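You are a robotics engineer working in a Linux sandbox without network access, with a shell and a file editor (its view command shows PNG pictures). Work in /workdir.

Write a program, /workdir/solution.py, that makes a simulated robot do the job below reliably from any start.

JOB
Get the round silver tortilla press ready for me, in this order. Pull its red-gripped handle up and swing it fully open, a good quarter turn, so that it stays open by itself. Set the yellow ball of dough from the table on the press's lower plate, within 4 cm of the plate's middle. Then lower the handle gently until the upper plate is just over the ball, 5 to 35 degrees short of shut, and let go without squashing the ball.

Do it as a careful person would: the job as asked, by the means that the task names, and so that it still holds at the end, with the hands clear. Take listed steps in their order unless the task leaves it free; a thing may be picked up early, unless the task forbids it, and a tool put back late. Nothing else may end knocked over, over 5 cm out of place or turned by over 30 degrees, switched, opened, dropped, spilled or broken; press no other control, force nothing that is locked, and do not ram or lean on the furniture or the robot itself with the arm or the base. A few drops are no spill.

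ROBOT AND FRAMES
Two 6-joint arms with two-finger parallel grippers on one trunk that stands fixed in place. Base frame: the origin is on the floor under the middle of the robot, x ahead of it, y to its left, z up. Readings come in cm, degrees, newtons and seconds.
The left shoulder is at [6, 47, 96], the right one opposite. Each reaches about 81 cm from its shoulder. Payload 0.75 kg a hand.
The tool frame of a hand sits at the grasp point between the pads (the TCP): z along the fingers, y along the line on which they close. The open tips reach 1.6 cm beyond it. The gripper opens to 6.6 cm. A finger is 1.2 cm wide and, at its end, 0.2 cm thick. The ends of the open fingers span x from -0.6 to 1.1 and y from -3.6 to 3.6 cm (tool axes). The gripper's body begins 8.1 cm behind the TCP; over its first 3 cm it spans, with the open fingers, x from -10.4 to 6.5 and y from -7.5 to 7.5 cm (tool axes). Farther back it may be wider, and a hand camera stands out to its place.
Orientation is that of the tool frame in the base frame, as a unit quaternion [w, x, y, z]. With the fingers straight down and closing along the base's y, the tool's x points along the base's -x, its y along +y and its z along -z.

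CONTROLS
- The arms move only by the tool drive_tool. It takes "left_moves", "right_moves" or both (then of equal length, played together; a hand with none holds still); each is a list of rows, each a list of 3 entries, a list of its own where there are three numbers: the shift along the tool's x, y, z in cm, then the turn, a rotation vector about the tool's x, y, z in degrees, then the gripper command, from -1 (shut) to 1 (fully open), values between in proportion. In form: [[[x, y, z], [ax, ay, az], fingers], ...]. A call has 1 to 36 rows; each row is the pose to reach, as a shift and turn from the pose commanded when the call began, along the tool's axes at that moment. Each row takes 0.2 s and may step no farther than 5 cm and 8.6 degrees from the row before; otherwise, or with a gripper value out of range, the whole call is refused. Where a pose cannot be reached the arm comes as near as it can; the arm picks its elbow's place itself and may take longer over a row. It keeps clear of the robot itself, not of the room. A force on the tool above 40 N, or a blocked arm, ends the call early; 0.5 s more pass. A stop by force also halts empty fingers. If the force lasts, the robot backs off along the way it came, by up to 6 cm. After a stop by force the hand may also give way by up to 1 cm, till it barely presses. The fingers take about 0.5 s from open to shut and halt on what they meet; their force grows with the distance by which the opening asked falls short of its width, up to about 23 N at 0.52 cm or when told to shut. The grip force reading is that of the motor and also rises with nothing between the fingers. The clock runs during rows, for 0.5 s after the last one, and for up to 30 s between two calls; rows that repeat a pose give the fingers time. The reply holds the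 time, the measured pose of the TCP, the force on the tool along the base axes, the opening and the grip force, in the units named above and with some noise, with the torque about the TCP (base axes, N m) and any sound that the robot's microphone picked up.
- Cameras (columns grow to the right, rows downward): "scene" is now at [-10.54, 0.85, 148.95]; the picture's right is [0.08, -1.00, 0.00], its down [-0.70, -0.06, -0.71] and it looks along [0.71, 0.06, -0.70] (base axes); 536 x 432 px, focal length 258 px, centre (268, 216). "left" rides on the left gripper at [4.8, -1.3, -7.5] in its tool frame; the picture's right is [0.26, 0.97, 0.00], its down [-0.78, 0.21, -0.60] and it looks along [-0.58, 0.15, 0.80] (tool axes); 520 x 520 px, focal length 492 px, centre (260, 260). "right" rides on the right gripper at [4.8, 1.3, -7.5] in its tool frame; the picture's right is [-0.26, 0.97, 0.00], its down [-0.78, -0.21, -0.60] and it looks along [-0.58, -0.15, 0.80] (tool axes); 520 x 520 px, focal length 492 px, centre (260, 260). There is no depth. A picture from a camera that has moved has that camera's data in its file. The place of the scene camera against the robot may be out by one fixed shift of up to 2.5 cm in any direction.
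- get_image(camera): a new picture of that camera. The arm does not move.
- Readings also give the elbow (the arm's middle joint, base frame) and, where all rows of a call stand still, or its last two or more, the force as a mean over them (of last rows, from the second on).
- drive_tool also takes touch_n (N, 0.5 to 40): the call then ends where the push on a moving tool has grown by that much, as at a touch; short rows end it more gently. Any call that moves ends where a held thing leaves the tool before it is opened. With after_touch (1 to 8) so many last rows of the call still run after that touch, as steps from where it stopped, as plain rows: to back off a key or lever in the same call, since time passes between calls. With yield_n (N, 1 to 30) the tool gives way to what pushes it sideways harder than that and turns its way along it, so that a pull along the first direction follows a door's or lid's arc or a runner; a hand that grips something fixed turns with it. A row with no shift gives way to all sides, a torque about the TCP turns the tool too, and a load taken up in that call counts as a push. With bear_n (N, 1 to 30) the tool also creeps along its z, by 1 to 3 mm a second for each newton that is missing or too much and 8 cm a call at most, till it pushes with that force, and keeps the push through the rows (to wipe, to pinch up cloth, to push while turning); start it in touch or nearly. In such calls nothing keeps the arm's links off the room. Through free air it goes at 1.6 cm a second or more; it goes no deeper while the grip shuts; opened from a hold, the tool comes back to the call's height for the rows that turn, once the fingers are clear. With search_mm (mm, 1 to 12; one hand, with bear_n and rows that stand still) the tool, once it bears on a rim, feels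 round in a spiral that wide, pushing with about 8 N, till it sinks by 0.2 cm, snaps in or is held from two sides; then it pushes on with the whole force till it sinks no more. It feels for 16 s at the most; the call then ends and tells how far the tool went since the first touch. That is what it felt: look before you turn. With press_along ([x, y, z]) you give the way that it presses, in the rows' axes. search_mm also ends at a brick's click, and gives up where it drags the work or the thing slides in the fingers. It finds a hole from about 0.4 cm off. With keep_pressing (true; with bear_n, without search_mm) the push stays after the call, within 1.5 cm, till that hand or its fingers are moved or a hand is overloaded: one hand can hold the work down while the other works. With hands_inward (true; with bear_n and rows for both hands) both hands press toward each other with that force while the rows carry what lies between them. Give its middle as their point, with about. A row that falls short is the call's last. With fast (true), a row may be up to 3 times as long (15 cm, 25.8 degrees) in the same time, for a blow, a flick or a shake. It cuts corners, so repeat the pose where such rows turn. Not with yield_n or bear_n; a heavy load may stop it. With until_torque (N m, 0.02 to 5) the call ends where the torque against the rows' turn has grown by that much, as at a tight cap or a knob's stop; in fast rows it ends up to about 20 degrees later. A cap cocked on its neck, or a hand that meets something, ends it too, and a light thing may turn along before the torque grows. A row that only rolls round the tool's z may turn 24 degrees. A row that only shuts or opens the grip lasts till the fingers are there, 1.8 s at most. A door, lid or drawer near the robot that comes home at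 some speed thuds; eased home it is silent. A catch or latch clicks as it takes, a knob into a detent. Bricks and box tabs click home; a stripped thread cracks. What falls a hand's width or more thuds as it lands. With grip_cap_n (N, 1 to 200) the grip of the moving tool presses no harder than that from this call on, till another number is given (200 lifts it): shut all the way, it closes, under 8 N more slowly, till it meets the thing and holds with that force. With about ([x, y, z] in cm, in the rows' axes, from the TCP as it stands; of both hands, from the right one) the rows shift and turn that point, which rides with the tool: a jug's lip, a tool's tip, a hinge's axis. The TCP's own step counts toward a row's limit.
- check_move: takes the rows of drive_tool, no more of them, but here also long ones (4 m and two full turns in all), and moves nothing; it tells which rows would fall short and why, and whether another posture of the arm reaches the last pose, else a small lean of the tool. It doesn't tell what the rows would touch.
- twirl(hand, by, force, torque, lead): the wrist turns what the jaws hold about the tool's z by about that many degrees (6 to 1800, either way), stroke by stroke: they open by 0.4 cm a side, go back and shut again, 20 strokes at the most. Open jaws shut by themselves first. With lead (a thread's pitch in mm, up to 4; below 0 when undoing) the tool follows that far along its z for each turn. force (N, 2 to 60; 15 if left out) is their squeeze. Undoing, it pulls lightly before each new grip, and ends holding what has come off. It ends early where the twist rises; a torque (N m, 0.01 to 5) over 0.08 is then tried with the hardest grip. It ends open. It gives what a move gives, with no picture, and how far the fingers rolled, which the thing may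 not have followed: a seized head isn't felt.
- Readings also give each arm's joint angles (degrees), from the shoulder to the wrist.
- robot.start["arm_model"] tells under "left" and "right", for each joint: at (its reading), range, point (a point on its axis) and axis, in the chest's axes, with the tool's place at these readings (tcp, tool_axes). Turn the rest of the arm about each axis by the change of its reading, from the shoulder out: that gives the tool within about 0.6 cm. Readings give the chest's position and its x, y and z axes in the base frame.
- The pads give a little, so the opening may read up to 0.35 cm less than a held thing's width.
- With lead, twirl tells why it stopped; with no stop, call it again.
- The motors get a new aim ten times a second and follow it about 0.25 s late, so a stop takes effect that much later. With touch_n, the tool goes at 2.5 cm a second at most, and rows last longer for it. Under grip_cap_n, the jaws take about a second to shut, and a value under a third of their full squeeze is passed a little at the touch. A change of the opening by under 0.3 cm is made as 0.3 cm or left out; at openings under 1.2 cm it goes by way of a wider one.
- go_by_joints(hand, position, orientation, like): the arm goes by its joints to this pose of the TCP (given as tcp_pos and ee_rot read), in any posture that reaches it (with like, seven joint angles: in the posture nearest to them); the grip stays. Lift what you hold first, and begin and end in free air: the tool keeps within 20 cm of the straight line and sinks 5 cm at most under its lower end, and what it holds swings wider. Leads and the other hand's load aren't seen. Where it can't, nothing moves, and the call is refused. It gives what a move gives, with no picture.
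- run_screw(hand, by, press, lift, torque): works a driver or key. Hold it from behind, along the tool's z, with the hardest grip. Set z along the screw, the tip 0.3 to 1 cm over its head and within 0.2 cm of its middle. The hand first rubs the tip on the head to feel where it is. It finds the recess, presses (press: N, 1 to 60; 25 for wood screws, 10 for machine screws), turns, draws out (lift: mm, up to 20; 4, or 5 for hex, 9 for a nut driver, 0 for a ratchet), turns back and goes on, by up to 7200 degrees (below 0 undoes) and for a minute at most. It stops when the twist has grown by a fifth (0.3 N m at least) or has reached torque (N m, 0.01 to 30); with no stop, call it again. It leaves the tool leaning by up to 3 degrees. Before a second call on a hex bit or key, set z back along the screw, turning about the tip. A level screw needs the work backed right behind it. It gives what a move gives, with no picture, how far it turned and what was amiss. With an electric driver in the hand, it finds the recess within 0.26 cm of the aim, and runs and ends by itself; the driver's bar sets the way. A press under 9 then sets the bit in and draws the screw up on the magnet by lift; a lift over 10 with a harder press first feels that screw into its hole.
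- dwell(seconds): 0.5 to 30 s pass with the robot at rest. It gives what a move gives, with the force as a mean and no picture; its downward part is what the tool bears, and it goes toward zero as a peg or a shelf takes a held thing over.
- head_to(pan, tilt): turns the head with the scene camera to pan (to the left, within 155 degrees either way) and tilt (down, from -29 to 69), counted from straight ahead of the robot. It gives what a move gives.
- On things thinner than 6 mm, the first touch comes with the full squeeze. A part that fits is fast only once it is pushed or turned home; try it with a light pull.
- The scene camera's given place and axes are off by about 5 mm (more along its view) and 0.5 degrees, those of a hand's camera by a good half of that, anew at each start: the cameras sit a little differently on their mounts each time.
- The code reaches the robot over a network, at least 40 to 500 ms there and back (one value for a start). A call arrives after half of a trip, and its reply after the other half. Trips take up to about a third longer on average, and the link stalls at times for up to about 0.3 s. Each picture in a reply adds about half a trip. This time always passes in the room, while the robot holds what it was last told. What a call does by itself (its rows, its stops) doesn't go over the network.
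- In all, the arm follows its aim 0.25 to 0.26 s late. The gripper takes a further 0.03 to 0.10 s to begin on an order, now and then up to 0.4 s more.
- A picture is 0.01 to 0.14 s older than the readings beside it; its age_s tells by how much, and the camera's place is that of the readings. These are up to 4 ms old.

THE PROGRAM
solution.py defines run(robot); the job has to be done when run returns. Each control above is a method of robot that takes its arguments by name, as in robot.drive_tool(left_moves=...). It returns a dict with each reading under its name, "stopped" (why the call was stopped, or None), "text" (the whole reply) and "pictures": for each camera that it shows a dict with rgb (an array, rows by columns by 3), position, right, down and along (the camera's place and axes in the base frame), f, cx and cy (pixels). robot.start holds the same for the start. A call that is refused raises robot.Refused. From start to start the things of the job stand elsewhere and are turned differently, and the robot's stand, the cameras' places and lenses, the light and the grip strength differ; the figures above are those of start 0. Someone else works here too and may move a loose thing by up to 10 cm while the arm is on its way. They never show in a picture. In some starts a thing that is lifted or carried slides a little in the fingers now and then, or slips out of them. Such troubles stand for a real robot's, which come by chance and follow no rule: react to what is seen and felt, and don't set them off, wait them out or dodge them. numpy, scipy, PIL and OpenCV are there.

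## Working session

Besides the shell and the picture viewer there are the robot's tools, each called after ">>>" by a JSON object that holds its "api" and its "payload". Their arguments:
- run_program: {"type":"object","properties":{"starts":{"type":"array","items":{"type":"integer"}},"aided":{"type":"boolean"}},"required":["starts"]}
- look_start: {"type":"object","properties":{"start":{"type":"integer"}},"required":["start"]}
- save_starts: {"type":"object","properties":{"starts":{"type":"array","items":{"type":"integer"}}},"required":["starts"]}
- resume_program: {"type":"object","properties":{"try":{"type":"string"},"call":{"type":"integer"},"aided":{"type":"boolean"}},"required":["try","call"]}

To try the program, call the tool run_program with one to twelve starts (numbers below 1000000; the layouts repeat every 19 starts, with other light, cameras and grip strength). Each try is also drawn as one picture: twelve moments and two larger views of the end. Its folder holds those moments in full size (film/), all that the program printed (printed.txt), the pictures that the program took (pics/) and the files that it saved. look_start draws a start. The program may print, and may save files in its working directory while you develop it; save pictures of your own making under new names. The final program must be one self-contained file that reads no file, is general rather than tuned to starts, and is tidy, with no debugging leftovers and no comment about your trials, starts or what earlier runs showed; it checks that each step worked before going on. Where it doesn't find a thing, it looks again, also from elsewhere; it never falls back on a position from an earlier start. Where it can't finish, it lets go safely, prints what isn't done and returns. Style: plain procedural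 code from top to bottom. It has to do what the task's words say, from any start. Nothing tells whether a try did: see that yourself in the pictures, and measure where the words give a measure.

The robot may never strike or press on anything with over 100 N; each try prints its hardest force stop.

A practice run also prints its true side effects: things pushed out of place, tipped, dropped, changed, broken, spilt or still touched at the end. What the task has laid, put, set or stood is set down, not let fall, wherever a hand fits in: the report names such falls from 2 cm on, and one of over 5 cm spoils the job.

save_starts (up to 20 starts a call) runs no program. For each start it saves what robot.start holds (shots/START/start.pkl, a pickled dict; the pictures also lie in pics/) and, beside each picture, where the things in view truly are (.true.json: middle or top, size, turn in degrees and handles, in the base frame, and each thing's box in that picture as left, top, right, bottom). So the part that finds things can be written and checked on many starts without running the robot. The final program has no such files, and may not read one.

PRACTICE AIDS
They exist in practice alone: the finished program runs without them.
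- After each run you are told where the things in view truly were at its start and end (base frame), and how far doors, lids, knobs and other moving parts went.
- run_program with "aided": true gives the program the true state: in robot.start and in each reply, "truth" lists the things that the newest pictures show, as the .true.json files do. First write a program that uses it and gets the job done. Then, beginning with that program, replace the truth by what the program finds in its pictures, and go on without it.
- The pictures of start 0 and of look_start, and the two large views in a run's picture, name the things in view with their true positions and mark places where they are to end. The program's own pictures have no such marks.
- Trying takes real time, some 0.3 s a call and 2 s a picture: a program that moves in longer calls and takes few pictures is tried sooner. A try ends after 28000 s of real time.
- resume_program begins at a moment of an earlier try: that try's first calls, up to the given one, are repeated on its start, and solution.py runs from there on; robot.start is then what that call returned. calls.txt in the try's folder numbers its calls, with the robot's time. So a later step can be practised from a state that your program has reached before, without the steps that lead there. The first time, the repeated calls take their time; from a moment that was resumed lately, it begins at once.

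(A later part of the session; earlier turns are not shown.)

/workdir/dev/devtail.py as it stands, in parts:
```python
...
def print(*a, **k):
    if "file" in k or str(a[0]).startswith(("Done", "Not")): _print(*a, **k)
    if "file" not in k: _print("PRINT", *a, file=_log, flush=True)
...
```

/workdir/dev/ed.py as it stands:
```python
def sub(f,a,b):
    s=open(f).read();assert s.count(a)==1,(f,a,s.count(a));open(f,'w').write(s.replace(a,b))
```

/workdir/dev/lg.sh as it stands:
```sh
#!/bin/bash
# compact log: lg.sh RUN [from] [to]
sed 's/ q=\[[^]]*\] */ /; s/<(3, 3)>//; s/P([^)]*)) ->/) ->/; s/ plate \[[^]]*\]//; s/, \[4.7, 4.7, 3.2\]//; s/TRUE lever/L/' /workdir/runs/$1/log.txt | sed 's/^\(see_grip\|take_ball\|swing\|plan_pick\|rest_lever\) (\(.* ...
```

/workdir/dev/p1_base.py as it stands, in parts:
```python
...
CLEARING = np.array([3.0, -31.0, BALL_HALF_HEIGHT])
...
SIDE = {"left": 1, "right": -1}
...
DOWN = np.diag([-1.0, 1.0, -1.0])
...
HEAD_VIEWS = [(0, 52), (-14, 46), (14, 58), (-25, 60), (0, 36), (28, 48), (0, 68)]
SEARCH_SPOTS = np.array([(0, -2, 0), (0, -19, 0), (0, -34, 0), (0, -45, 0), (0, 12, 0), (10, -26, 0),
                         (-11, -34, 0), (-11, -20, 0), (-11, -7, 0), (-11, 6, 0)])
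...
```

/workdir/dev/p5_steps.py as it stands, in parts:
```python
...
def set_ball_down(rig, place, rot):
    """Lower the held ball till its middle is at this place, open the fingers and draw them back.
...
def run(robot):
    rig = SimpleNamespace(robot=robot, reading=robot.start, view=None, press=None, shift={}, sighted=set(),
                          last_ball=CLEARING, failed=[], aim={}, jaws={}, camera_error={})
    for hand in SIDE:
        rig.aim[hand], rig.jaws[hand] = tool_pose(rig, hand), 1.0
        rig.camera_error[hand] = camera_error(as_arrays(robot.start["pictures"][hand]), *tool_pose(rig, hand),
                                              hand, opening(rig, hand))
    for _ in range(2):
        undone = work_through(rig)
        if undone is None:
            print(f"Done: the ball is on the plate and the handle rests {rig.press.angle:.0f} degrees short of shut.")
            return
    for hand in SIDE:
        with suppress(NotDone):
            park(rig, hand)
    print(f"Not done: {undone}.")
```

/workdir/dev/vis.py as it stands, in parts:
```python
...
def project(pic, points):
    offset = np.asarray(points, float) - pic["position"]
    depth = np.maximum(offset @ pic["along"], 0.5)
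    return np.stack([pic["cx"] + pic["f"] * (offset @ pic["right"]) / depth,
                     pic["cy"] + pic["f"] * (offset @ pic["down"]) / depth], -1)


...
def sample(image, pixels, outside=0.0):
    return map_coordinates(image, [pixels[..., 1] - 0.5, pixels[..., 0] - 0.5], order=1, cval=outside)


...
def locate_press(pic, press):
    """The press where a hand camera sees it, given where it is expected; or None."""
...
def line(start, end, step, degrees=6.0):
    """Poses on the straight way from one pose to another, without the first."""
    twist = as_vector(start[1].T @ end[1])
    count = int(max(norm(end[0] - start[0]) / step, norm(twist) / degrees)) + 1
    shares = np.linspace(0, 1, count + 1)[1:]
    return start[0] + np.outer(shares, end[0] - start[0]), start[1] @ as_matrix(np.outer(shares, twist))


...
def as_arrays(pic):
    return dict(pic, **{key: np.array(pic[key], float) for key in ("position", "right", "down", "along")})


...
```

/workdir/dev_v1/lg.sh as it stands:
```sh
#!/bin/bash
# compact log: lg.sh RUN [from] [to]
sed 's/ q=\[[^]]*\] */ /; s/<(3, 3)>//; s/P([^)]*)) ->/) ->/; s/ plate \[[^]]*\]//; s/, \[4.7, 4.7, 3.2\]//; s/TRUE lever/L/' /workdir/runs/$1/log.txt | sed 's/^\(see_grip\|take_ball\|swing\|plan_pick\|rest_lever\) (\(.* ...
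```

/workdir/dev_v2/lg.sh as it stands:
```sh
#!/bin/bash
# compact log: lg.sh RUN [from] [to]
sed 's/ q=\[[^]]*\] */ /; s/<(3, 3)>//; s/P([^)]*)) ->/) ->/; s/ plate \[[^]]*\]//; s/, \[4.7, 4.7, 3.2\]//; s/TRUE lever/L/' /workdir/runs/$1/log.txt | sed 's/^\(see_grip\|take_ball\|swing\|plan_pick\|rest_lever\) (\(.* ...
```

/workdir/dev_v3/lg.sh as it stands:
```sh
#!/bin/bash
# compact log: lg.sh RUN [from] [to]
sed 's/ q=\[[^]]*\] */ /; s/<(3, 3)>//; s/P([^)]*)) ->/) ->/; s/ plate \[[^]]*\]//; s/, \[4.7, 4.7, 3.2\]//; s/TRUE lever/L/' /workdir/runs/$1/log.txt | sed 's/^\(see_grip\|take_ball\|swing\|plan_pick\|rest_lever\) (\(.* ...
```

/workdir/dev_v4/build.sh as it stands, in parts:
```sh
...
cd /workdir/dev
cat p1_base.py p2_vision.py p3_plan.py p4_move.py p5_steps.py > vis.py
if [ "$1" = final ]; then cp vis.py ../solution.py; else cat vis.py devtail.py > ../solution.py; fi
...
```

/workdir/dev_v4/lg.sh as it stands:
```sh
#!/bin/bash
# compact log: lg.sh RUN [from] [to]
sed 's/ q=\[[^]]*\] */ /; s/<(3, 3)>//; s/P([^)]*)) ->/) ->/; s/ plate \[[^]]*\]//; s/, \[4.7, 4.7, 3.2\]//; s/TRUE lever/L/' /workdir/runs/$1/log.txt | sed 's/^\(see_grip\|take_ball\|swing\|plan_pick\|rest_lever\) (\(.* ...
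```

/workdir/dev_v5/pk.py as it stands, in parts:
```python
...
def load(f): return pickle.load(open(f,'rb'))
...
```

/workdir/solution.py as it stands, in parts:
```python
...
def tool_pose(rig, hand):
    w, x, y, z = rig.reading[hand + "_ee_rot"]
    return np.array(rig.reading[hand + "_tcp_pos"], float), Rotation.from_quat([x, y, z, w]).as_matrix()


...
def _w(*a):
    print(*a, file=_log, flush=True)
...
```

```bash
cd /workdir/runs && for r in 032*; do echo "=== $r"; awk '/^take_ball/{p=1} /^set_ball_down/{print; p=0} p' $r/log.txt | grep -v "^see_ball\|^settle\|^ball_in_hand\|^steer" | sed 's/ q=\[[^]]*\] */ /; s/| TRUE lever.*plate/plate/; s/, \[4.7, 4.7, 3.2\]//; s/\[.stopped.*//; s/the commanded pose.*//' | cut -c1-190; done
```

```text
=== 032_start1019
take_ball ( P([34.48, -1.49, 75.39] yaw 0.5 ang 105.6 []) [38.89, -30.75, 76.99] <(3, 3)> 3.80) -> [0.37, -0.09, 0.8]
   #52 t=114.8 right n=22 p=[21.76, -6.17, 82.42] F=[-0.4, -13.4, 2.7] w=4.51 g=2.4 
   #53 t=116.0 right n=2 p=[21.82, -3.71, 82.2] F=[-1.8, -15.4, 3.6] w=4.48 g=2.9 
   #54 pic right plate [33.0, 0.0, 78.8] ball ([20.9, -2.9, 81.0], 4)
   #55 t=118.7 right n=2 p=[21.52, -3.22, 82.43] F=[-1.1, -14.7, 2.5] w=4.48 g=2.5 
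   #56 pic right plate [33.0, 0.0, 78.8] ball ([20.7, -2.4, 81.3], 4)
   #57 t=122.7 right n=7 p=[33.4, -0.61, 82.46] F=[-6.9, -15.0, 3.5] w=4.48 g=2.4 
   #58 pic right plate [33.0, 0.0, 78.8] ball ([32.7, 0.3, 81.5], 4)
   #59 t=125.2 right n=3 p=[33.7, -0.46, 81.97] F=[-6.9, -15.0, 3.4] w=4.48 g=2.5 
   #60 t=127.0 right n=5 p=[33.8, -0.36, 82.01] F=[-3.5, -8.7, 3.1] w=6.59 g=0.1 
   #61 t=129.2 right n=8 p=[30.28, -0.67, 86.42] F=[5.5, 16.5, -5.4] w=6.59 g=0.0 
set_ball_down ( [33.89, -0.59, 80.46] <(3, 3)>) -> None
=== 032_start12
take_ball ( P([34.95, -2.06, 76.09] yaw -1.0 ang 105.6 []) [38.95, -31.38, 77.69] <(3, 3)> 3.80) -> [0.28, -0.03, 0.86]
   #47 t=105.6 right n=22 p=[22.26, -5.63, 82.44] F=[-2.6, -14.6, 1.4] w=4.44 g=4.2 
   #48 t=106.6 right n=2 p=[22.97, -3.39, 82.09] F=[-2.4, -15.5, 2.8] w=4.44 g=4.5 
   #49 pic right plate [33.2, -0.1, 78.8] ball ([22.3, -2.5, 81.2], 2)
   #50 t=108.9 right n=2 p=[22.99, -2.72, 82.48] F=[-2.1, -15.5, 1.9] w=4.44 g=4.7 
   #51 pic right plate [33.2, -0.1, 78.8] ball ([22.4, -1.8, 81.6], 2)
   #52 t=112.2 right n=6 p=[33.85, -0.77, 82.38] F=[-6.9, -14.6, 3.2] w=4.44 g=4.6 
   #53 pic right plate [33.2, -0.1, 78.8] ball ([33.3, 0.2, 81.6], 1)
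   #54 t=115.1 right n=3 p=[34.18, -0.41, 82.0] F=[-1.7, -3.6, 4.3] w=4.44 g=5.1 
   #55 t=116.1 right n=2 p=[34.22, -0.48, 81.89] F=[1.0, 4.1, 3.8] w=4.44 g=4.6 
   #56 t=118.0 right n=5 p=[34.15, -0.52, 81.71] F=[-0.9, -0.9, 3.0] w=6.54 g=0.0 
   #57 t=120.1 right n=7 p=[30.7, -1.04, 86.03] F=[6.3, 16.5, -5.4] w=6.54 g=0.0 
set_ball_down ( [34.3, -0.66, 80.41] <(3, 3)>) -> None
=== 032_start19
take_ball ( P([45.76, 0.41, 76.1] yaw -0.6 ang 106.6 []) [48.76, -34.44, 77.7] <(3, 3)> 5.50) -> [0.39, -0.03, 0.57]
   #51 t=125.1 right n=22 p=[33.16, -8.26, 80.2] F=[-4.9, -13.7, 3.7] w=4.49 g=3.3 
   #52 t=127.0 right n=6 p=[34.12, -1.71, 82.92] F=[-5.9, -18.0, 2.9] w=4.49 g=2.7 
   #53 pic right plate [43.0, 0.0, 78.8] ball ([33.1, -0.2, 82.0], 3)
   #54 t=129.7 right n=1 p=[34.06, -1.56, 82.5] F=[-4.6, -17.2, 3.2] w=4.49 g=2.3 
   #55 pic right plate [43.0, 0.0, 78.8] ball ([33.0, -0.1, 81.5], 3)
   #56 t=133.6 right n=6 p=[45.59, 0.6, 82.46] F=[-13.0, -23.0, 2.9] w=4.49 g=2.9 
   #57 pic right plate [43.0, 0.0, 78.8] ball ([44.8, 1.9, 81.7], 4)
   #58 t=136.7 right n=3 p=[45.73, 0.48, 81.8] F=[-13.1, -23.7, 3.1] w=4.49 g=2.4 
   #59 t=138.6 right n=5 p=[45.74, 0.48, 81.82] F=[-8.4, -14.4, 2.6] w=6.55 g=0.1 
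   #60 t=140.8 right n=7 p=[41.58, 0.82, 85.09] F=[11.9, 24.8, -6.2] w=6.55 g=0.0 
set_ball_down ( [45.76, 0.41, 80.64] <(3, 3)>) -> None
=== 032_start2
take_ball ( P([37.87, -0.79, 74.56] yaw 1.1 ang 105.7 []) [33.73, -22.57, 76.16] <(3, 3)> 3.80) -> [0.35, -0.06, 0.84]
   #52 t=122.4 right n=4 p=[33.62, -22.99, 78.3] F=[1.7, -0.4, -4.3] w=4.46 g=4.8 
   #53 pic right plate [38.0, 0.0, 78.8] ball ([33.9, -21.3, 78.2], 1)
   #54 t=124.7 right n=2 p=[33.88, -22.68, 78.59] F=[9.9, 6.8, -9.7] w=4.46 g=4.6 
   #55 t=125.5 right n=1 p=[33.84, -22.67, 78.97] F=[11.0, 5.1, -11.8] w=4.46 g=4.4 
   #56 pic right plate [38.0, 0.0, 78.8] ball ([34.1, -21.0, 78.9], 2)
   #57 t=129.1 right n=6 p=[41.0, -31.71, 79.72] F=[-11.1, -0.7, 5.4] w=4.46 g=4.9 
   #58 t=130.0 right n=1 p=[41.48, -31.88, 78.84] F=[-11.7, -0.9, 4.4] w=4.46 g=4.7 
   #59 pic right plate [38.0, 0.0, 78.8] ball ([41.7, -30.3, 78.6], 0)
   #60 t=132.7 right n=3 p=[41.63, -32.02, 78.44] F=[-2.8, -1.3, 7.2] w=4.46 g=4.0 
   #61 t=133.7 right n=2 p=[41.76, -32.06, 78.34] F=[4.4, -1.2, 5.0] w=4.46 g=4.0 
   #62 t=134.8 right n=2 p=[41.48, -31.97, 78.15] F=[3.8, -0.6, 3.7] w=4.46 g=4.7 
   #63 t=137.5 right n=5 p=[41.41, -31.94, 78.15] F=[-2.6, 0.9, 0.2] w=6.56 g=0.0 
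   #64 t=139.8 right n=8 p=[38.83, -35.66, 82.77] F=[12.6, 1.0, -10.2] w=6.56 g=0.2 
set_ball_down ( [41.76, -31.24, 77.3] <(3, 3)>) -> None
take_ball ( P([37.88, -0.76, 74.56] yaw 1.1 ang 105.6 []) [41.53, -31.93, 76.16] <(3, 3)> 3.80) -> [0.1, -0.16, 0.65]
   #81 t=180.9 right n=22 p=[25.13, -5.45, 80.88] F=[-3.8, -15.6, 2.4] w=4.48 g=3.2 
   #82 t=182.2 right n=3 p=[25.8, -1.98, 81.8] F=[-4.2, -17.6, 2.3] w=4.48 g=3.0 
   #83 pic right plate [38.0, 0.0, 78.8] ball ([26.6, -1.9, 81.7], 2)
   #84 t=184.4 right n=1 p=[25.82, -1.77, 81.64] F=[-4.3, -16.5, 4.2] w=4.48 g=3.5 
   #85 pic right plate [38.0, 0.0, 78.8] ball ([26.6, -1.7, 81.5], 3)
   #86 t=187.5 right n=6 p=[36.99, 1.04, 81.55] F=[-10.8, -21.7, 1.5] w=4.48 g=3.3 
   #87 t=188.4 right n=1 p=[37.43, 0.64, 81.6] F=[-10.2, -21.7, 1.0] w=4.48 g=3.0 
   #88 pic right plate [38.0, 0.0, 78.8] ball ([38.1, 0.5, 81.4], 3)
   #89 t=191.3 right n=2 p=[37.68, 0.74, 81.6] F=[-0.2, -1.3, 5.3] w=4.48 g=3.4 
   #90 t=192.6 right n=3 p=[37.43, 0.51, 81.05] F=[3.2, 5.3, 4.8] w=4.48 g=3.2 
   #91 t=194.4 right n=5 p=[37.31, 0.43, 80.83] F=[-6.9, -13.7, 2.8] w=6.59 g=0.1 
   #92 t=196.5 right n=7 p=[34.5, 0.18, 84.73] F=[2.8, 2.5, -8.7] w=6.59 g=0.0 
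set_ball_down ( [37.73, 0.82, 80.19] <(3, 3)>) -> None
=== 032_start2002
take_ball ( P([37.24, 7.08, 76.6] yaw 0.1 ang 104.3 []) [41.49, -19.96, 78.2] <(3, 3)> 3.80) -> [0.48, -0.02, 0.77]
   #47 t=111.3 right n=22 p=[26.03, 3.09, 81.99] F=[-3.3, -21.9, 2.3] w=4.28 g=4.1 
   #48 pic right plate [38.0, 5.0, 78.8] ball ([26.2, 2.5, 80.1], 10)
   #49 t=114.0 right n=3 p=[25.77, 3.38, 82.35] F=[0.4, -0.5, -2.9] w=4.28 g=3.9 
   #50 t=115.1 right n=2 p=[25.69, 3.4, 82.36] F=[1.8, 9.1, -7.3] w=4.28 g=3.6 
   #51 t=116.2 right n=2 p=[25.61, 3.75, 83.61] F=[3.7, 21.8, -5.7] w=4.28 g=3.2 
   #52 pic right plate [38.0, 5.0, 78.8] ball ([25.8, 3.1, 81.7], 11)
   #53 t=119.8 right n=6 p=[37.04, 6.86, 85.49] F=[-10.1, -27.5, 0.0] w=4.28 g=3.5 
   #54 t=120.9 right n=2 p=[37.14, 6.55, 83.73] F=[-5.3, -11.4, 3.5] w=4.28 g=4.6 
   #55 pic right plate [38.0, 5.0, 78.8] ball ([37.4, 6.0, 81.8], 11)
   #56 t=123.7 right n=4 p=[37.28, 6.4, 82.66] F=[-10.6, -24.7, 3.5] w=4.28 g=3.5 
   #57 t=125.6 right n=5 p=[37.41, 6.49, 82.65] F=[-6.1, -15.2, 3.2] w=6.59 g=0.0 
   #58 t=127.7 right n=7 p=[33.97, 6.27, 86.26] F=[8.0, 22.1, -5.6] w=6.59 g=0.0 
set_ball_down ( [37.53, 6.46, 80.38] <(3, 3)>) -> None
=== 032_start2003
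take_ball ( P([42.89, 7.4, 76.26] yaw -0.4 ang 105.1 []) [48.16, -13.98, 77.86] <(3, 3)> 5.50) -> [0.22, 0.03, 0.82]
   #54 t=134.1 right n=2 p=[47.5, -11.56, 77.68] F=[-5.0, -1.5, -1.6] w=4.47 g=4.5 
   #55 t=136.7 right n=6 p=[47.66, -11.88, 77.65] F=[-2.4, -3.3, -0.8] w=6.57 g=0.1 
   #56 t=139.2 right n=8 p=[45.86, -14.46, 83.02] F=[13.5, 9.1, -7.6] w=6.57 g=0.0 
   #57 t=143.8 right n=18 p=[29.22, -44.84, 110.13] F=[-0.2, 1.6, -9.8] w=6.57 g=0.0 
travel ( right [29.0, -45.0, 110.0] <(3, 3)> P([42.89, 7.4, 76.26] yaw -0.4 ang 105.1 [])) -> True
   #58 pic scene plate [43.0, 5.0, 78.8] ball ([48.1, -12.0, 77.6], 0)
find_press (P([44.44, 3.08, 76.0] yaw -0.4 ang 105.1 [])) -> P([44.48, 3.05, 76.0] yaw -0.4 ang 105.1 [])
find_ball (P([44.48, 3.05, 76.0] yaw -0.4 ang 105.1 [])) -> None
   #59 t=148.8 right n=14 p=[30.66, -12.68, 106.77] F=[-10.2, -14.6, -8.3] w=6.57 g=0.0 
travel ( right [30.54, -12.31, 106.26] <(3, 3)> P([42.93, 7.38, 76.26] yaw -0.4 ang 105.1 [])) -> True
   #60 pic right plate [43.0, 5.0, 78.8] ball ([48.1, -12.0, 77.6], 0)
locate_press (P([42.93, 7.38, 76.26] yaw -0.4 ang 105.1 [])) -> P([44.62, 4.96, 76.0] yaw -0.4 ang 105.1 [])
find_ball (P([44.62, 4.96, 76.0] yaw -0.4 ang 105.1 []) <(520, 520)>) -> [49.73, -13.19, 77.6]
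search_ball () -> [5.25, -18.12, 1.6]
plan_pick (P([42.93, 7.38, 76.26] yaw -0.4 ang 105.1 []) [48.04, -10.78, 77.86] [42.93, 7.38, 80.66]) -> (-inf None)
plan_pick (P([42.93, 7.38, 76.26] yaw -0.4 ang 105.1 []) [48.04, -10.78, 77.86] [45.69, -23.64, 77.86]) -> (-0.26 <(3, 3)>)
plan_pick (P([42.93, 7.38, 76.26] yaw -0.4 ang 105.1 []) [45.69, -23.64, 77.86] [42.93, 7.38, 80.66]) -> (-1.20 <(3, 3)>)
   #61 t=164.9 right n=22 p=[16.65, -19.75, 97.69] F=[2.8, 1.5, 5.1] w=6.57 g=0.0 
   #62 t=168.6 right n=14 p=[44.64, -22.59, 83.25] F=[-11.7, -3.5, 5.3] w=6.57 g=0.1 
travel ( right [44.9, -22.47, 82.6] <(3, 3)> P([42.93, 7.38, 76.26] yaw -0.4 ang 105.1 [])) -> True
   #63 pic right plate [43.0, 5.0, 78.8] ball ([48.1, -12.0, 77.6], 0)
   #64 t=172.4 right n=8 p=[45.29, -15.9, 79.78] F=[-10.4, -6.4, 6.4] w=6.57 g=0.1 
   #65 t=173.5 right n=1 p=[45.17, -15.48, 79.76] F=[-7.1, -5.6, 5.5] w=6.57 g=0.1 
   #66 pic right plate [43.0, 5.0, 78.8] ball ([48.1, -12.0, 77.6], 0)
   #67 t=176.7 right n=4 p=[46.3, -12.69, 78.91] F=[-11.9, -6.6, 5.9] w=6.57 g=0.0 
   #68 pic right plate [43.0, 5.0, 78.8] ball ([48.1, -12.0, 77.6], 0)
   #69 t=179.4 right n=2 p=[46.66, -11.63, 77.71] F=[-10.7, -7.3, 6.8] w=6.57 g=0.1 
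   #70 t=183.8 right n=10 p=[46.79, -11.51, 77.72] F=[-8.1, -5.1, 5.8] w=4.5 g=3.4 
   #71 pic right plate [43.0, 5.0, 78.8] ball ([47.9, -11.9, 77.6], 0)
take_ball ( P([42.93, 7.38, 76.26] yaw -0.4 ang 105.1 []) [48.04, -10.78, 77.86] <(3, 3)> 5.50) -> [0.01, -0.03, 0.94]
   #72 t=188.4 right n=4 p=[46.69, -11.89, 77.58] F=[11.5, 8.4, -7.4] w=4.5 g=3.5 
   #73 pic right plate [43.0, 5.0, 78.8] ball ([47.7, -12.3, 77.6], 0)
   #74 t=191.8 right n=2 p=[46.84, -11.89, 78.08] F=[9.3, 5.0, -9.0] w=4.5 g=3.6 
   #75 t=192.9 right n=1 p=[47.0, -11.77, 78.3] F=[6.8, 2.1, -9.3] w=4.5 g=3.2 
   #76 pic right plate [43.0, 5.0, 78.8] ball ([48.1, -12.1, 78.3], 2)
   #77 t=197.3 right n=7 p=[45.92, -23.74, 79.57] F=[12.1, 4.5, -10.5] w=4.5 g=3.9 
   #78 t=198.4 right n=1 p=[45.9, -24.2, 79.53] F=[5.3, 3.0, -2.8] w=4.5 g=3.4 
   #79 t=199.6 right n=1 p=[45.81, -24.27, 79.47] F=[0.4, 0.3, 3.3] w=4.5 g=3.5 
   #80 t=200.7 right n=1 p=[45.75, -24.36, 78.77] F=[0.7, 0.7, 4.2] w=4.5 g=4.2 
   #81 pic right plate [43.0, 5.0, 78.8] ball ([46.7, -24.8, 78.6], 2)
   #82 t=203.7 right n=3 p=[45.37, -24.23, 77.85] F=[-6.7, -2.6, 4.6] w=4.5 g=3.5 
   #83 t=205.1 right n=2 p=[45.54, -24.17, 77.9] F=[-11.4, -3.0, 5.8] w=4.5 g=3.9 
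   #84 t=207.2 right n=5 p=[45.64, -24.16, 77.94] F=[-6.5, -1.6, 4.7] w=6.6 g=0.2 
   #85 t=209.7 right n=8 p=[44.47, -28.87, 81.82] F=[12.3, 3.4, -10.2] w=6.6 g=0.1 
set_ball_down ( [45.69, -23.64, 77.06] <(3, 3)>) -> None
take_ball ( P([42.92, 7.38, 76.26] yaw -0.4 ang 105.1 []) [46.17, -22.87, 77.86] <(3, 3)> 3.80) -> [0.39, 0.01, 0.67]
   #98 t=248.9 right n=22 p=[31.3, 2.24, 81.13] F=[-3.4, -18.6, 2.2] w=4.47 g=4.6 
   #99 t=250.2 right n=2 p=[31.39, 4.47, 82.07] F=[-4.3, -19.6, 1.3] w=4.47 g=4.7 
   #100 pic right plate [43.0, 5.0, 78.8] ball ([31.2, 4.0, 81.0], 1)
   #101 t=253.5 right n=2 p=[31.31, 5.14, 82.54] F=[-4.6, -21.8, 2.6] w=4.47 g=5.0 
   #102 pic right plate [43.0, 5.0, 78.8] ball ([31.2, 4.7, 81.5], 1)
   #103 t=257.3 right n=7 p=[43.11, 6.8, 82.56] F=[-12.1, -25.6, 1.6] w=4.47 g=4.4 
   #104 t=258.5 right n=1 p=[43.5, 6.65, 82.59] F=[-13.3, -25.1, 2.3] w=4.47 g=4.4 
   #105 pic right plate [43.0, 5.0, 78.8] ball ([43.5, 6.3, 81.7], 1)
   #106 t=261.4 right n=3 p=[43.82, 6.5, 82.08] F=[-5.6, -11.4, 4.1] w=4.47 g=5.3 
   #107 t=262.7 right n=2 p=[43.51, 6.79, 81.88] F=[4.6, 9.4, 2.5] w=4.47 g=4.7 
   #108 t=265.0 right n=5 p=[43.43, 6.78, 81.74] F=[4.2, 10.2, 2.0] w=6.57 g=0.0 
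   #109 t=267.6 right n=8 p=[39.19, 5.76, 85.3] F=[9.5, 24.1, -5.4] w=6.57 g=0.1 
set_ball_down ( [43.63, 6.66, 80.6] <(3, 3)>) -> None
=== 032_start4
take_ball ( P([36.97, -4.09, 75.9] yaw 0.7 ang 104.0 []) [40.64, -37.83, 77.5] <(3, 3)> 3.80) -> [0.23, -0.05, 0.72]
   #53 t=117.8 right n=22 p=[24.88, -10.38, 81.29] F=[-3.7, -11.9, 1.8] w=4.48 g=3.9 
   #54 t=119.0 right n=3 p=[25.67, -6.78, 82.31] F=[-3.6, -15.2, 1.3] w=4.48 g=2.9 
   #55 pic right plate [38.0, -5.0, 78.8] ball ([26.8, -7.4, 81.9], 1)
   #56 t=121.1 right n=1 p=[25.63, -6.55, 81.95] F=[-2.7, -14.8, 1.6] w=4.48 g=3.9 
   #57 pic right plate [38.0, -5.0, 78.8] ball ([26.8, -7.2, 81.6], 1)
   #58 t=124.1 right n=6 p=[36.95, -3.91, 81.8] F=[-9.1, -15.1, 1.9] w=4.48 g=3.7 
   #59 pic right plate [38.0, -5.0, 78.8] ball ([38.0, -4.5, 81.4], 0)
   #60 t=126.5 right n=3 p=[37.22, -4.02, 81.36] F=[-6.8, -9.1, 3.7] w=4.48 g=3.3 
   #61 t=128.3 right n=5 p=[37.34, -4.08, 81.26] F=[-8.7, -15.5, 3.0] w=6.58 g=0.1 
   #62 t=130.5 right n=8 p=[34.8, -3.96, 86.27] F=[9.6, 17.1, -4.7] w=6.58 g=0.1 
set_ball_down ( [37.68, -4.01, 80.26] <(3, 3)>) -> None
=== 032_start9
take_ball ( P([48.37, -5.37, 74.5] yaw -1.0 ang 103.4 []) [44.28, -40.54, 76.1] <(3, 3)> 3.80) -> None
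   #47 t=113.5 right n=22 p=[31.33, -42.04, 104.7] F=[0.3, 0.9, -9.7] w=6.6 g=0.1 
   #48 t=115.2 right n=6 p=[29.15, -45.14, 109.93] F=[0.2, -0.2, -10.0] w=6.6 g=0.0 
travel ( right [29.0, -45.0, 110.0] <(3, 3)> P([48.37, -5.37, 74.5] yaw -1.0 ang 103.4 [])) -> True
   #49 pic scene plate [48.0, -5.0, 78.8] ball ([44.6, -45.8, 77.6], 0)
find_press (P([49.46, -5.06, 76.0] yaw -1.0 ang 103.4 [])) -> P([49.45, -4.94, 76.0] yaw -1.0 ang 104.1 [])
find_ball (P([49.45, -4.94, 76.0] yaw -1.0 ang 104.1 [])) -> [46.25, -46.74, 77.6]
plan_pick (P([48.36, -5.25, 74.5] yaw -1.0 ang 104.1 []) [45.16, -47.05, 76.1] [48.36, -5.25, 78.9]) -> (-2.82 <(3, 3)>)
plan_pick (P([48.36, -5.25, 74.5] yaw -1.0 ang 104.1 []) [45.16, -47.05, 76.1] [50.79, -36.3, 76.1]) -> (0.01 <(3, 3)>)
plan_pick (P([48.36, -5.25, 74.5] yaw -1.0 ang 104.1 []) [50.79, -36.3, 76.1] [48.36, -5.25, 78.9]) -> (-1.07 <(3, 3)>)
   #50 t=135.2 right n=11 p=[37.92, -46.71, 87.81] F=[3.9, 0.3, 6.6] w=6.6 g=0.0 
travel ( right [37.77, -47.05, 86.8] <(3, 3)> P([48.36, -5.25, 74.5] yaw -1.0 ang 104.1 [])) -> True
   #51 pic right plate [48.0, -5.0, 78.8] ball ([44.6, -45.8, 77.6], 0)
   #52 t=137.8 right n=7 p=[42.07, -45.9, 82.7] F=[-12.7, -1.3, 2.6] w=6.6 g=0.0 
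   #53 t=138.6 right n=1 p=[42.67, -45.79, 82.97] F=[-12.0, -2.2, 2.8] w=6.6 g=0.0 
   #54 pic right plate [48.0, -5.0, 78.8] ball ([44.6, -45.8, 77.6], 0)
   #55 t=140.9 right n=4 p=[44.44, -45.61, 80.21] F=[-13.4, -0.7, 4.6] w=6.6 g=0.0 
   #56 t=141.6 right n=1 p=[44.55, -45.75, 80.04] F=[-12.6, -0.3, 4.6] w=6.6 g=0.0 
   #57 pic right plate [48.0, -5.0, 78.8] ball ([44.6, -45.8, 77.6], 0)
   #58 t=143.9 right n=2 p=[44.7, -46.03, 78.56] F=[-12.5, -0.9, 5.4] w=6.6 g=0.1 
   #59 t=147.9 right n=10 p=[44.95, -46.06, 78.54] F=[-8.3, -0.4, 4.1] w=4.46 g=4.5 
   #60 pic right plate [48.0, -5.0, 78.8] ball ([44.7, -45.8, 77.6], 0)
take_ball ( P([48.36, -5.25, 74.5] yaw -1.0 ang 104.1 []) [45.16, -47.05, 76.1] <(3, 3)> 5.50) -> [0.46, 0.01, 0.9]
   #61 t=150.5 right n=4 p=[44.51, -45.79, 78.85] F=[12.0, -0.5, -6.0] w=4.46 g=4.6 
   #62 pic right plate [48.0, -5.0, 78.8] ball ([44.2, -45.5, 77.9], 1)
   #63 t=152.7 right n=2 p=[44.65, -45.94, 79.25] F=[4.3, 0.5, -9.9] w=4.46 g=4.8 
   #64 t=153.5 right n=1 p=[44.71, -46.05, 79.56] F=[-0.6, 1.9, -10.1] w=4.46 g=5.1 
   #65 t=154.2 right n=1 p=[45.11, -46.21, 79.8] F=[-0.6, -0.7, -8.9] w=4.46 g=4.8 
   #66 pic right plate [48.0, -5.0, 78.8] ball ([44.9, -46.0, 78.9], 1)
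   #67 t=157.3 right n=7 p=[51.05, -35.55, 80.96] F=[-14.6, -5.0, 2.7] w=4.46 g=4.6 
   #68 t=158.0 right n=1 p=[50.71, -35.31, 79.88] F=[-15.9, -3.7, 2.2] w=4.46 g=4.7 
   #69 pic right plate [48.0, -5.0, 78.8] ball ([50.5, -35.1, 79.0], 1)
   #70 t=160.2 right n=4 p=[50.76, -35.34, 79.02] F=[-7.7, -1.7, 4.8] w=4.46 g=5.0 
   #71 t=161.8 right n=5 p=[50.82, -35.42, 78.96] F=[-9.6, -3.7, 3.7] w=6.6 g=0.1 
   #72 t=163.8 right n=7 p=[49.55, -35.66, 84.57] F=[16.2, 4.5, -6.4] w=6.6 g=0.1 
set_ball_down ( [50.4, -35.45, 77.57] <(3, 3)>) -> None
take_ball ( P([48.28, -5.3, 74.5] yaw -1.0 ang 103.4 []) [51.13, -36.36, 76.1] <(3, 3)> 3.80) -> [0.11, 0.04, 0.75]
   #87 t=202.5 right n=22 p=[35.05, -8.11, 80.22] F=[-6.7, -13.8, 1.5] w=4.38 g=2.4 
   #88 t=203.5 right n=2 p=[35.68, -6.87, 82.15] F=[-9.8, -13.7, 0.9] w=4.38 g=2.1 
   #89 pic right plate [48.0, -5.0, 78.8] ball ([36.1, -6.7, 81.7], 13)
   #90 t=205.5 right n=2 p=[36.13, -6.51, 82.5] F=[-8.6, -16.7, 1.0] w=4.38 g=2.2 
   #91 pic right plate [48.0, -5.0, 78.8] ball ([36.5, -6.4, 82.0], 13)
   #92 t=208.6 right n=6 p=[47.29, -4.39, 82.22] F=[-16.4, -20.5, 1.5] w=4.38 g=2.3 
   #93 pic right plate [48.0, -5.0, 78.8] ball ([47.6, -4.3, 81.6], 12)
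   #94 t=211.1 right n=2 p=[47.46, -4.37, 81.98] F=[-8.4, -9.7, 3.4] w=4.38 g=2.3 
   #95 t=213.0 right n=5 p=[47.5, -4.3, 81.95] F=[-12.8, -15.9, 1.2] w=6.58 g=0.0 
   #96 t=215.0 right n=7 p=[45.12, -4.42, 86.49] F=[15.8, 20.9, -4.6] w=6.58 g=0.0 
set_ball_down ( [47.64, -4.54, 80.22] <(3, 3)>) -> None
```

```bash
cd /workdir/dev && cat > t_edge2.py <<'EOF'
from vis import *
import json
from PIL import Image, ImageDraw
out=[]
for run,n,O in (("026_start2003",113,(43,5)),("026_start2003",120,(43,5)),("026_start2002","073",(38,5))):
    f=f"/workdir/runs/{run}/pics/{n}_right"
    pic=as_arrays(dict(json.load(open(f+".json")),rgb=np.array(Image.open(f+".png").convert("RGB"))))
    press=locate_press(pic,SimpleNamespace(origin=np.array([*O,76.]),yaw=0.,angle=105.))
    print(pic["position"],press and press.origin)
    if press is None: continue
    X,Y=np.meshgrid(np.arange(-20,0,0.05),np.arange(14,-20,-0.05),indexing='ij')
    px=project(pic,press.origin+np.stack([X,Y,0*X],-1))
    im=np.stack([sample(pic["rgb"][...,c].astype(float),px) for c in range(3)],-1).astype(np.uint8)
    im=Image.fromarray(im); d=ImageDraw.Draw(im)
    for x in range(-18,-7): d.line([(0,(x+20)*20),(60 if x%2 else 120,(x+20)*20)],fill=(255,0,0)); d.text((125,(x+20)*20-5),str(x),fill=(0,0,255))
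    out.append(np.array(im))
Image.fromarray(np.vstack(out)).save("/tmp/m.png")
EOF
python3 t_edge2.py
```

```text
[  8.44  -2.48 111.42] [46.41196625  5.54739207 76.        ]
[ 14.97  -8.77 114.18] [45.98647588  3.56433568 76.        ]
[  9.66  -5.76 115.41] [40.06790816  4.85851414 76.        ]
```

View /tmp/m.png

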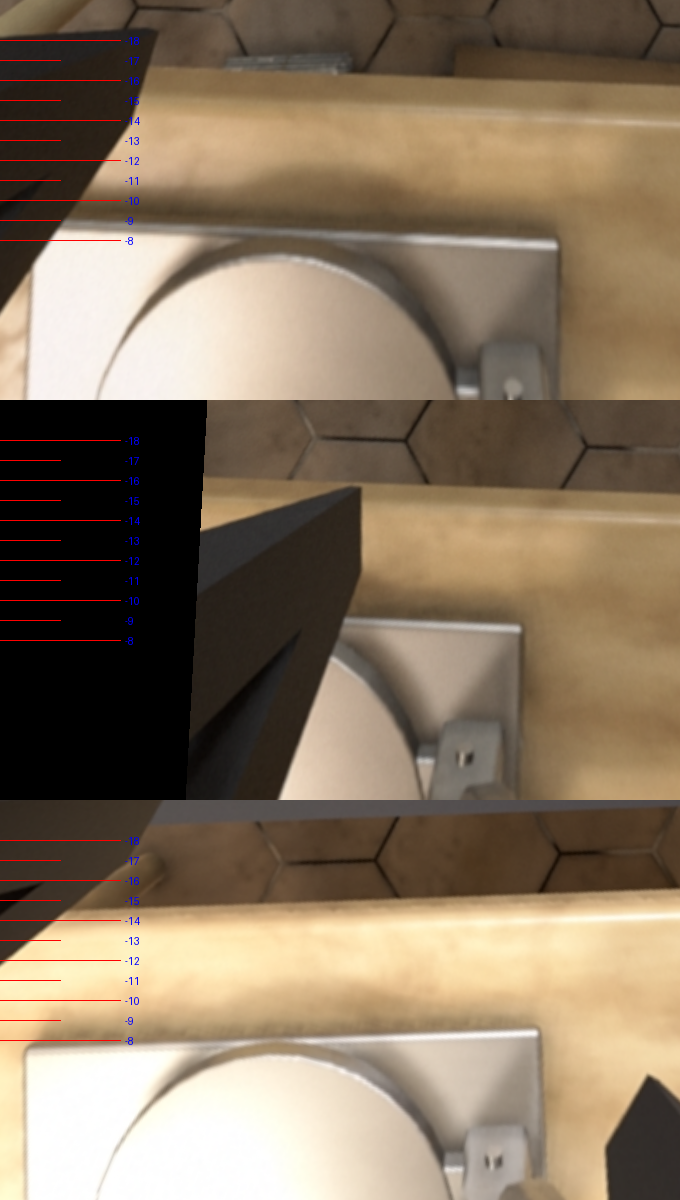

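```bash
cd /workdir/runs && for r in 025*; do echo "== $r $(grep -m1 -o 'plate \[[^]]*\]' $r/log.txt)"; grep -h "^DROP" $r/log.txt; done; python3 -c "import mujoco; print(mujoco.__version__)"
```

```text
== 025_start1 plate [43.0, 0.0, 78.8]
DROP from [35.4, -21.3, 78.5] to [35.4, -21.3, 77.6] 0
DROP from [31.9, -9.4, 80.8] to [31.6, -9.2, 77.6] 0
== 025_start12 plate [33.0, 0.0, 78.8]
DROP from [29.5, -25.1, 80.1] to [29.5, -25.1, 77.6] 0
DROP from [21.4, -12.2, 81.8] to [21.4, -12.2, 77.6] 0
== 025_start16 plate [38.0, 5.0, 78.8]
DROP from [31.2, -13.0, 80.5] to [31.2, -13.0, 77.6] 0
DROP from [26.9, -3.5, 81.6] to [26.9, -3.5, 77.6] 0
== 025_start19 plate [43.0, 0.0, 78.8]
DROP from [34.8, -15.2, 78.8] to [34.9, -15.1, 77.6] 0
DROP from [34.4, -9.9, 78.6] to [34.2, -11.0, 78.3] 31
== 025_start26 plate [38.0, 5.0, 78.8]
DROP from [30.0, -17.1, 80.7] to [29.6, -17.8, 77.6] 0
DROP from [29.7, -0.6, 82.0] to [8.6, -24.7, 5.7] 78
== 025_start4 plate [38.0, -5.0, 78.8]
DROP from [31.9, -27.8, 81.4] to [31.9, -27.7, 77.6] 0
DROP from [27.2, -12.5, 82.3] to [27.1, -12.5, 77.6] 0
== 025_start50 plate [33.0, 0.0, 78.8]
DROP from [28.0, -23.6, 80.4] to [28.0, -23.7, 77.6] 0
DROP from [21.4, -9.9, 81.6] to [21.4, -9.8, 77.6] 0
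== 025_start69 plate [33.0, 0.0, 78.8]
DROP from [21.5, -15.6, 82.4] to [22.1, -15.2, 77.6] 0
DROP from [21.2, -8.1, 82.6] to [21.2, -8.0, 77.6] 0
3.10.0
```

```bash
cd /workdir/runs && ../dev/lg.sh 032_start2003 | sed -n '/^find_ball/,/#58/p' | head -60 | cut -c1-200
```

```text
find_ball () -> None
   #38 t=98.0 right n=10 p=[30.6, -24.41, 106.77] F=[-8.4, -8.4, -6.4] w=6.6 g=0.1 
travel ( right [30.63, -24.1, 106.26]  ) -> True
   #39 pic right | L (105.0, [43.0, -5.3, 80.0], [43.0, -15.3, 104.6]) ball ([48.3, -12.0, 77.6], 0)
find_ball (P([42.89, 7.4, 76.26] yaw -0.4 ang 105.1 []) <(520, 520)>) -> None
   #40 t=101.3 right n=8 p=[36.76, -24.95, 104.76] F=[0.9, 3.3, 6.4] w=6.6 g=0.0 
travel ( right [36.69, -25.02, 103.72]  ) -> True
   #41 pic right | L (105.0, [43.0, -5.3, 80.0], [43.0, -15.3, 104.6]) ball ([48.3, -12.0, 77.6], 0)
find_ball (P([42.89, 7.4, 76.26] yaw -0.4 ang 105.1 []) <(520, 520)>) -> [48.16, -13.98, 77.86]
search_ball () -> [5.43, -21.35, 1.6]
plan_pick ( [48.16, -13.98, 77.86] [42.89, 7.4, 80.66]) -> (-2.09 )
   #42 t=111.0 right n=13 p=[43.36, -23.2, 86.78] F=[3.9, 0.4, 5.6] w=6.6 g=0.1 
travel ( right [42.93, -23.05, 85.58]  ) -> True
   #43 pic right | L (105.0, [43.0, -5.3, 80.0], [43.0, -15.3, 104.6]) ball ([48.3, -12.0, 77.6], 0)
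see_ball ( [48.16, -13.98, 77.86] 5.50) -> [47.02, -11.51, 76.46]
   #44 t=116.0 right n=11 p=[44.68, -14.99, 80.02] F=[-11.1, -8.8, 4.9] w=6.6 g=0.0 
   #45 t=117.0 right n=1 p=[45.22, -14.65, 80.4] F=[-8.7, -5.4, 3.2] w=6.6 g=0.2 
   #46 t=118.2 right n=1 p=[45.24, -14.57, 80.49] F=[-3.4, -0.8, 0.3] w=6.6 g=0.1 
settle ( right [45.17, -14.71, 80.66]  0.25) -> True
   #47 pic right | L (105.0, [43.0, -5.3, 80.0], [43.0, -15.3, 104.6]) ball ([48.3, -12.0, 77.6], 0)
see_ball ( [47.02, -11.51, 76.46] 1.80) -> [47.5, -11.25, 76.91]
   #48 t=121.9 right n=4 p=[47.09, -12.43, 79.47] F=[-13.1, -8.8, 4.7] w=6.6 g=0.0 
   #49 t=123.0 right n=1 p=[47.12, -12.11, 79.17] F=[-14.4, -11.4, 3.4] w=6.6 g=0.1 
settle ( right [47.01, -12.1, 79.12]  0.25) -> True
   #50 pic right | L (102.8, [43.0, -5.3, 80.0], [43.0, -14.4, 104.9]) ball ([48.3, -12.0, 77.6], 0)
see_ball ( [47.5, -11.25, 76.91] 1.40) -> [47.69, -11.41, 76.99]
   #51 t=126.4 right n=2 p=[47.39, -11.52, 77.77] F=[-11.4, -9.3, 6.9] w=6.6 g=0.1 
settle ( right [47.61, -11.55, 77.83]  0.25) -> True
   #52 t=130.7 right n=10 p=[47.58, -11.37, 77.76] F=[-6.3, -6.7, 3.8] w=4.47 g=4.8 
   #53 pic right | L (101.2, [43.0, -5.3, 80.0], [43.0, -13.6, 105.2]) ball ([48.2, -11.8, 77.6], 0)
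see_ball ( [47.66, -11.24, 76.92] 1.00) -> [47.66, -11.16, 76.94]
ball_in_hand () -> [0.22, 0.03, 0.82]
take_ball (  [48.16, -13.98, 77.86]  5.50) -> [0.22, 0.03, 0.82]
   #54 t=134.1 right n=2 p=[47.5, -11.56, 77.68] F=[-5.0, -1.5, -1.6] w=4.47 g=4.5 
   #55 t=136.7 right n=6 p=[47.66, -11.88, 77.65] F=[-2.4, -3.3, -0.8] w=6.57 g=0.1 
   #56 t=139.2 right n=8 p=[45.86, -14.46, 83.02] F=[13.5, 9.1, -7.6] w=6.57 g=0.0 
   #57 t=143.8 right n=18 p=[29.22, -44.84, 110.13] F=[-0.2, 1.6, -9.8] w=6.57 g=0.0 
travel ( right [29.0, -45.0, 110.0]  ) -> True
   #58 pic scene | L (105.0, [43.0, -5.3, 80.0], [43.0, -15.3, 104.6]) ball ([48.1, -12.0, 77.6], 0)
find_ball () -> None
   #59 t=148.8 right n=14 p=[30.66, -12.68, 106.77] F=[-10.2, -14.6, -8.3] w=6.57 g=0.0 
travel ( right [30.54, -12.31, 106.26]  ) -> True
   #60 pic right | L (105.0, [43.0, -5.3, 80.0], [43.0, -15.3, 104.6]) ball ([48.1, -12.0, 77.6], 0)
locate_press () -> P([44.62, 4.96, 76.0] yaw -0.4 ang 105.1 [])
find_ball (P([44.62, 4.96, 76.0] yaw -0.4 ang 105.1 []) <(520, 520)>) -> [49.73, -13.19, 77.6]
search_ball () -> [5.25, -18.12, 1.6]
plan_pick ( [48.04, -10.78, 77.86] [42.93, 7.38, 80.66]) -> (-inf None)
plan_pick ( [48.04, -10.78, 77.86] [45.69, -23.64, 77.86]) -> (-0.26 )
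plan_pick ( [45.69, -23.64, 77.86] [42.93, 7.38, 80.66]) -> (-1.20 )
   #61 t=164.9 right n=22 p=[16.65, -19.75, 97.69] F=[2.8, 1.5, 5.1] w=6.57 g=0.0 
   #62 t=168.6 right n=14 p=[44.64, -22.59, 83.25] F=[-11.7, -3.5, 5.3] w=6.57 g=0.1 
travel ( right [44.9, -22.47, 82.6]  ) -> True
   #63 pic right | L (105.0, [43.0, -5.3, 80.0], [43.0, -15.3, 104.6]) ball ([48.1, -12.0, 77.6], 0)
see_ball ( [48.04, -10.78, 77.86] 5.50) -> [46.25, -11.1, 76.7]
   #64 t=172.4 right n=8 p=[45.29, -15.9, 79.78] F=[-10.4, -6.4, 6.4] w=6.57 g=0.1 
   #65 t=173.5 right n=1 p=[45.17, -15.48, 79.76] F=[-7.1, -5.6, 5.5] w=6.57 g=0.1 
settle ( right [45.05, -15.59, 79.8]  0.25) -> True
   #66 pic right | L (105.0, [43.0, -5.3, 80.0], [43.0, -15.3, 104.6]) ball ([48.1, -12.0, 77.6], 0)
see_ball ( [46.25, -11.1, 76.7] 1.80) -> [46.73, -11.12, 77.0]
   #67 t=176.7 right n=4 p=[46.3, -12.69, 78.91] F=[-11.9, -6.6, 5.9] w=6.57 g=0.0 
```

```bash
cd /workdir/dev && python3 - <<'EOF'
from ed import sub
sub('p1_base.py','''SEARCH_SPOTS = np.array([(0, -2, 0), (0, -19, 0), (0, -34, 0),''','''BEHIND_LID = (0, -19, 0)
SEARCH_SPOTS = np.array([BEHIND_LID, (0, -2, 0), (0, -34, 0),''')
sub('p5_steps.py','last_ball=CLEARING','last_ball=BEHIND_LID')
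EOF
./build.sh; cat >> ../solution.py <<'EOF'

_full = run
def run(robot):
    rig = SimpleNamespace(robot=robot, reading=robot.start, aim={}, jaws={"right": -1.0})
    rig.aim["right"] = tool_pose(rig, "right")
    rig.reading = robot.dwell(seconds=0.5)
    set_ball_down(rig, np.zeros(3), DOWN) if globals().update(_proxy=SimpleNamespace(n=0)) is None else None
    _w("after reaction", rig.reading["right_tcp_pos"])
    pics = {h: robot.get_image(camera=h)["pictures"][h] for h in SIDE}
    class R:
        start = dict(rig.reading, pictures=pics); Refused = robot.Refused
        def __getattr__(s, k): return getattr(robot, k)
    _full(R())
EOF
```

```text
1246 vis.py
```

>>> {"api": "resume_program", "payload": {"try": "026_start2003", "call": 79, "aided": true}}

```text
start 2003: the program ran to its end; ended at 397 s after 83 calls; force stops 0; side effects: none; picture: runs/033_start2003/film.png
truly, at the start (base frame, cm): tortilla press lever middle [43.0, 6.6, 80.6], turned to -0.0 degrees (shut 0.0, open 105.0); masa ball middle [48.3, -12.0, 77.6], turned 71.0 degrees; tortilla press plate top [43.0, 5.0, 78.8], turned 180.0 degrees; tortilla press middle [43.0, 4.8, 79.5], turned 180.0 degrees
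truly, at the end (base frame, cm): tortilla press lever middle [43.0, 5.6, 84.9], turned to 21.5 degrees (shut 0.0, open 105.0); masa ball middle [43.1, 5.5, 80.9], turned 21.0 degrees
truly, parts that move: tortilla press lever turns from 0 (shut) to 105 (open) degrees: -0 at the start, -0 to 105 on the way, 21.5 at the end
Done: the ball is on the plate and the handle rests 21 degrees short of shut.
```

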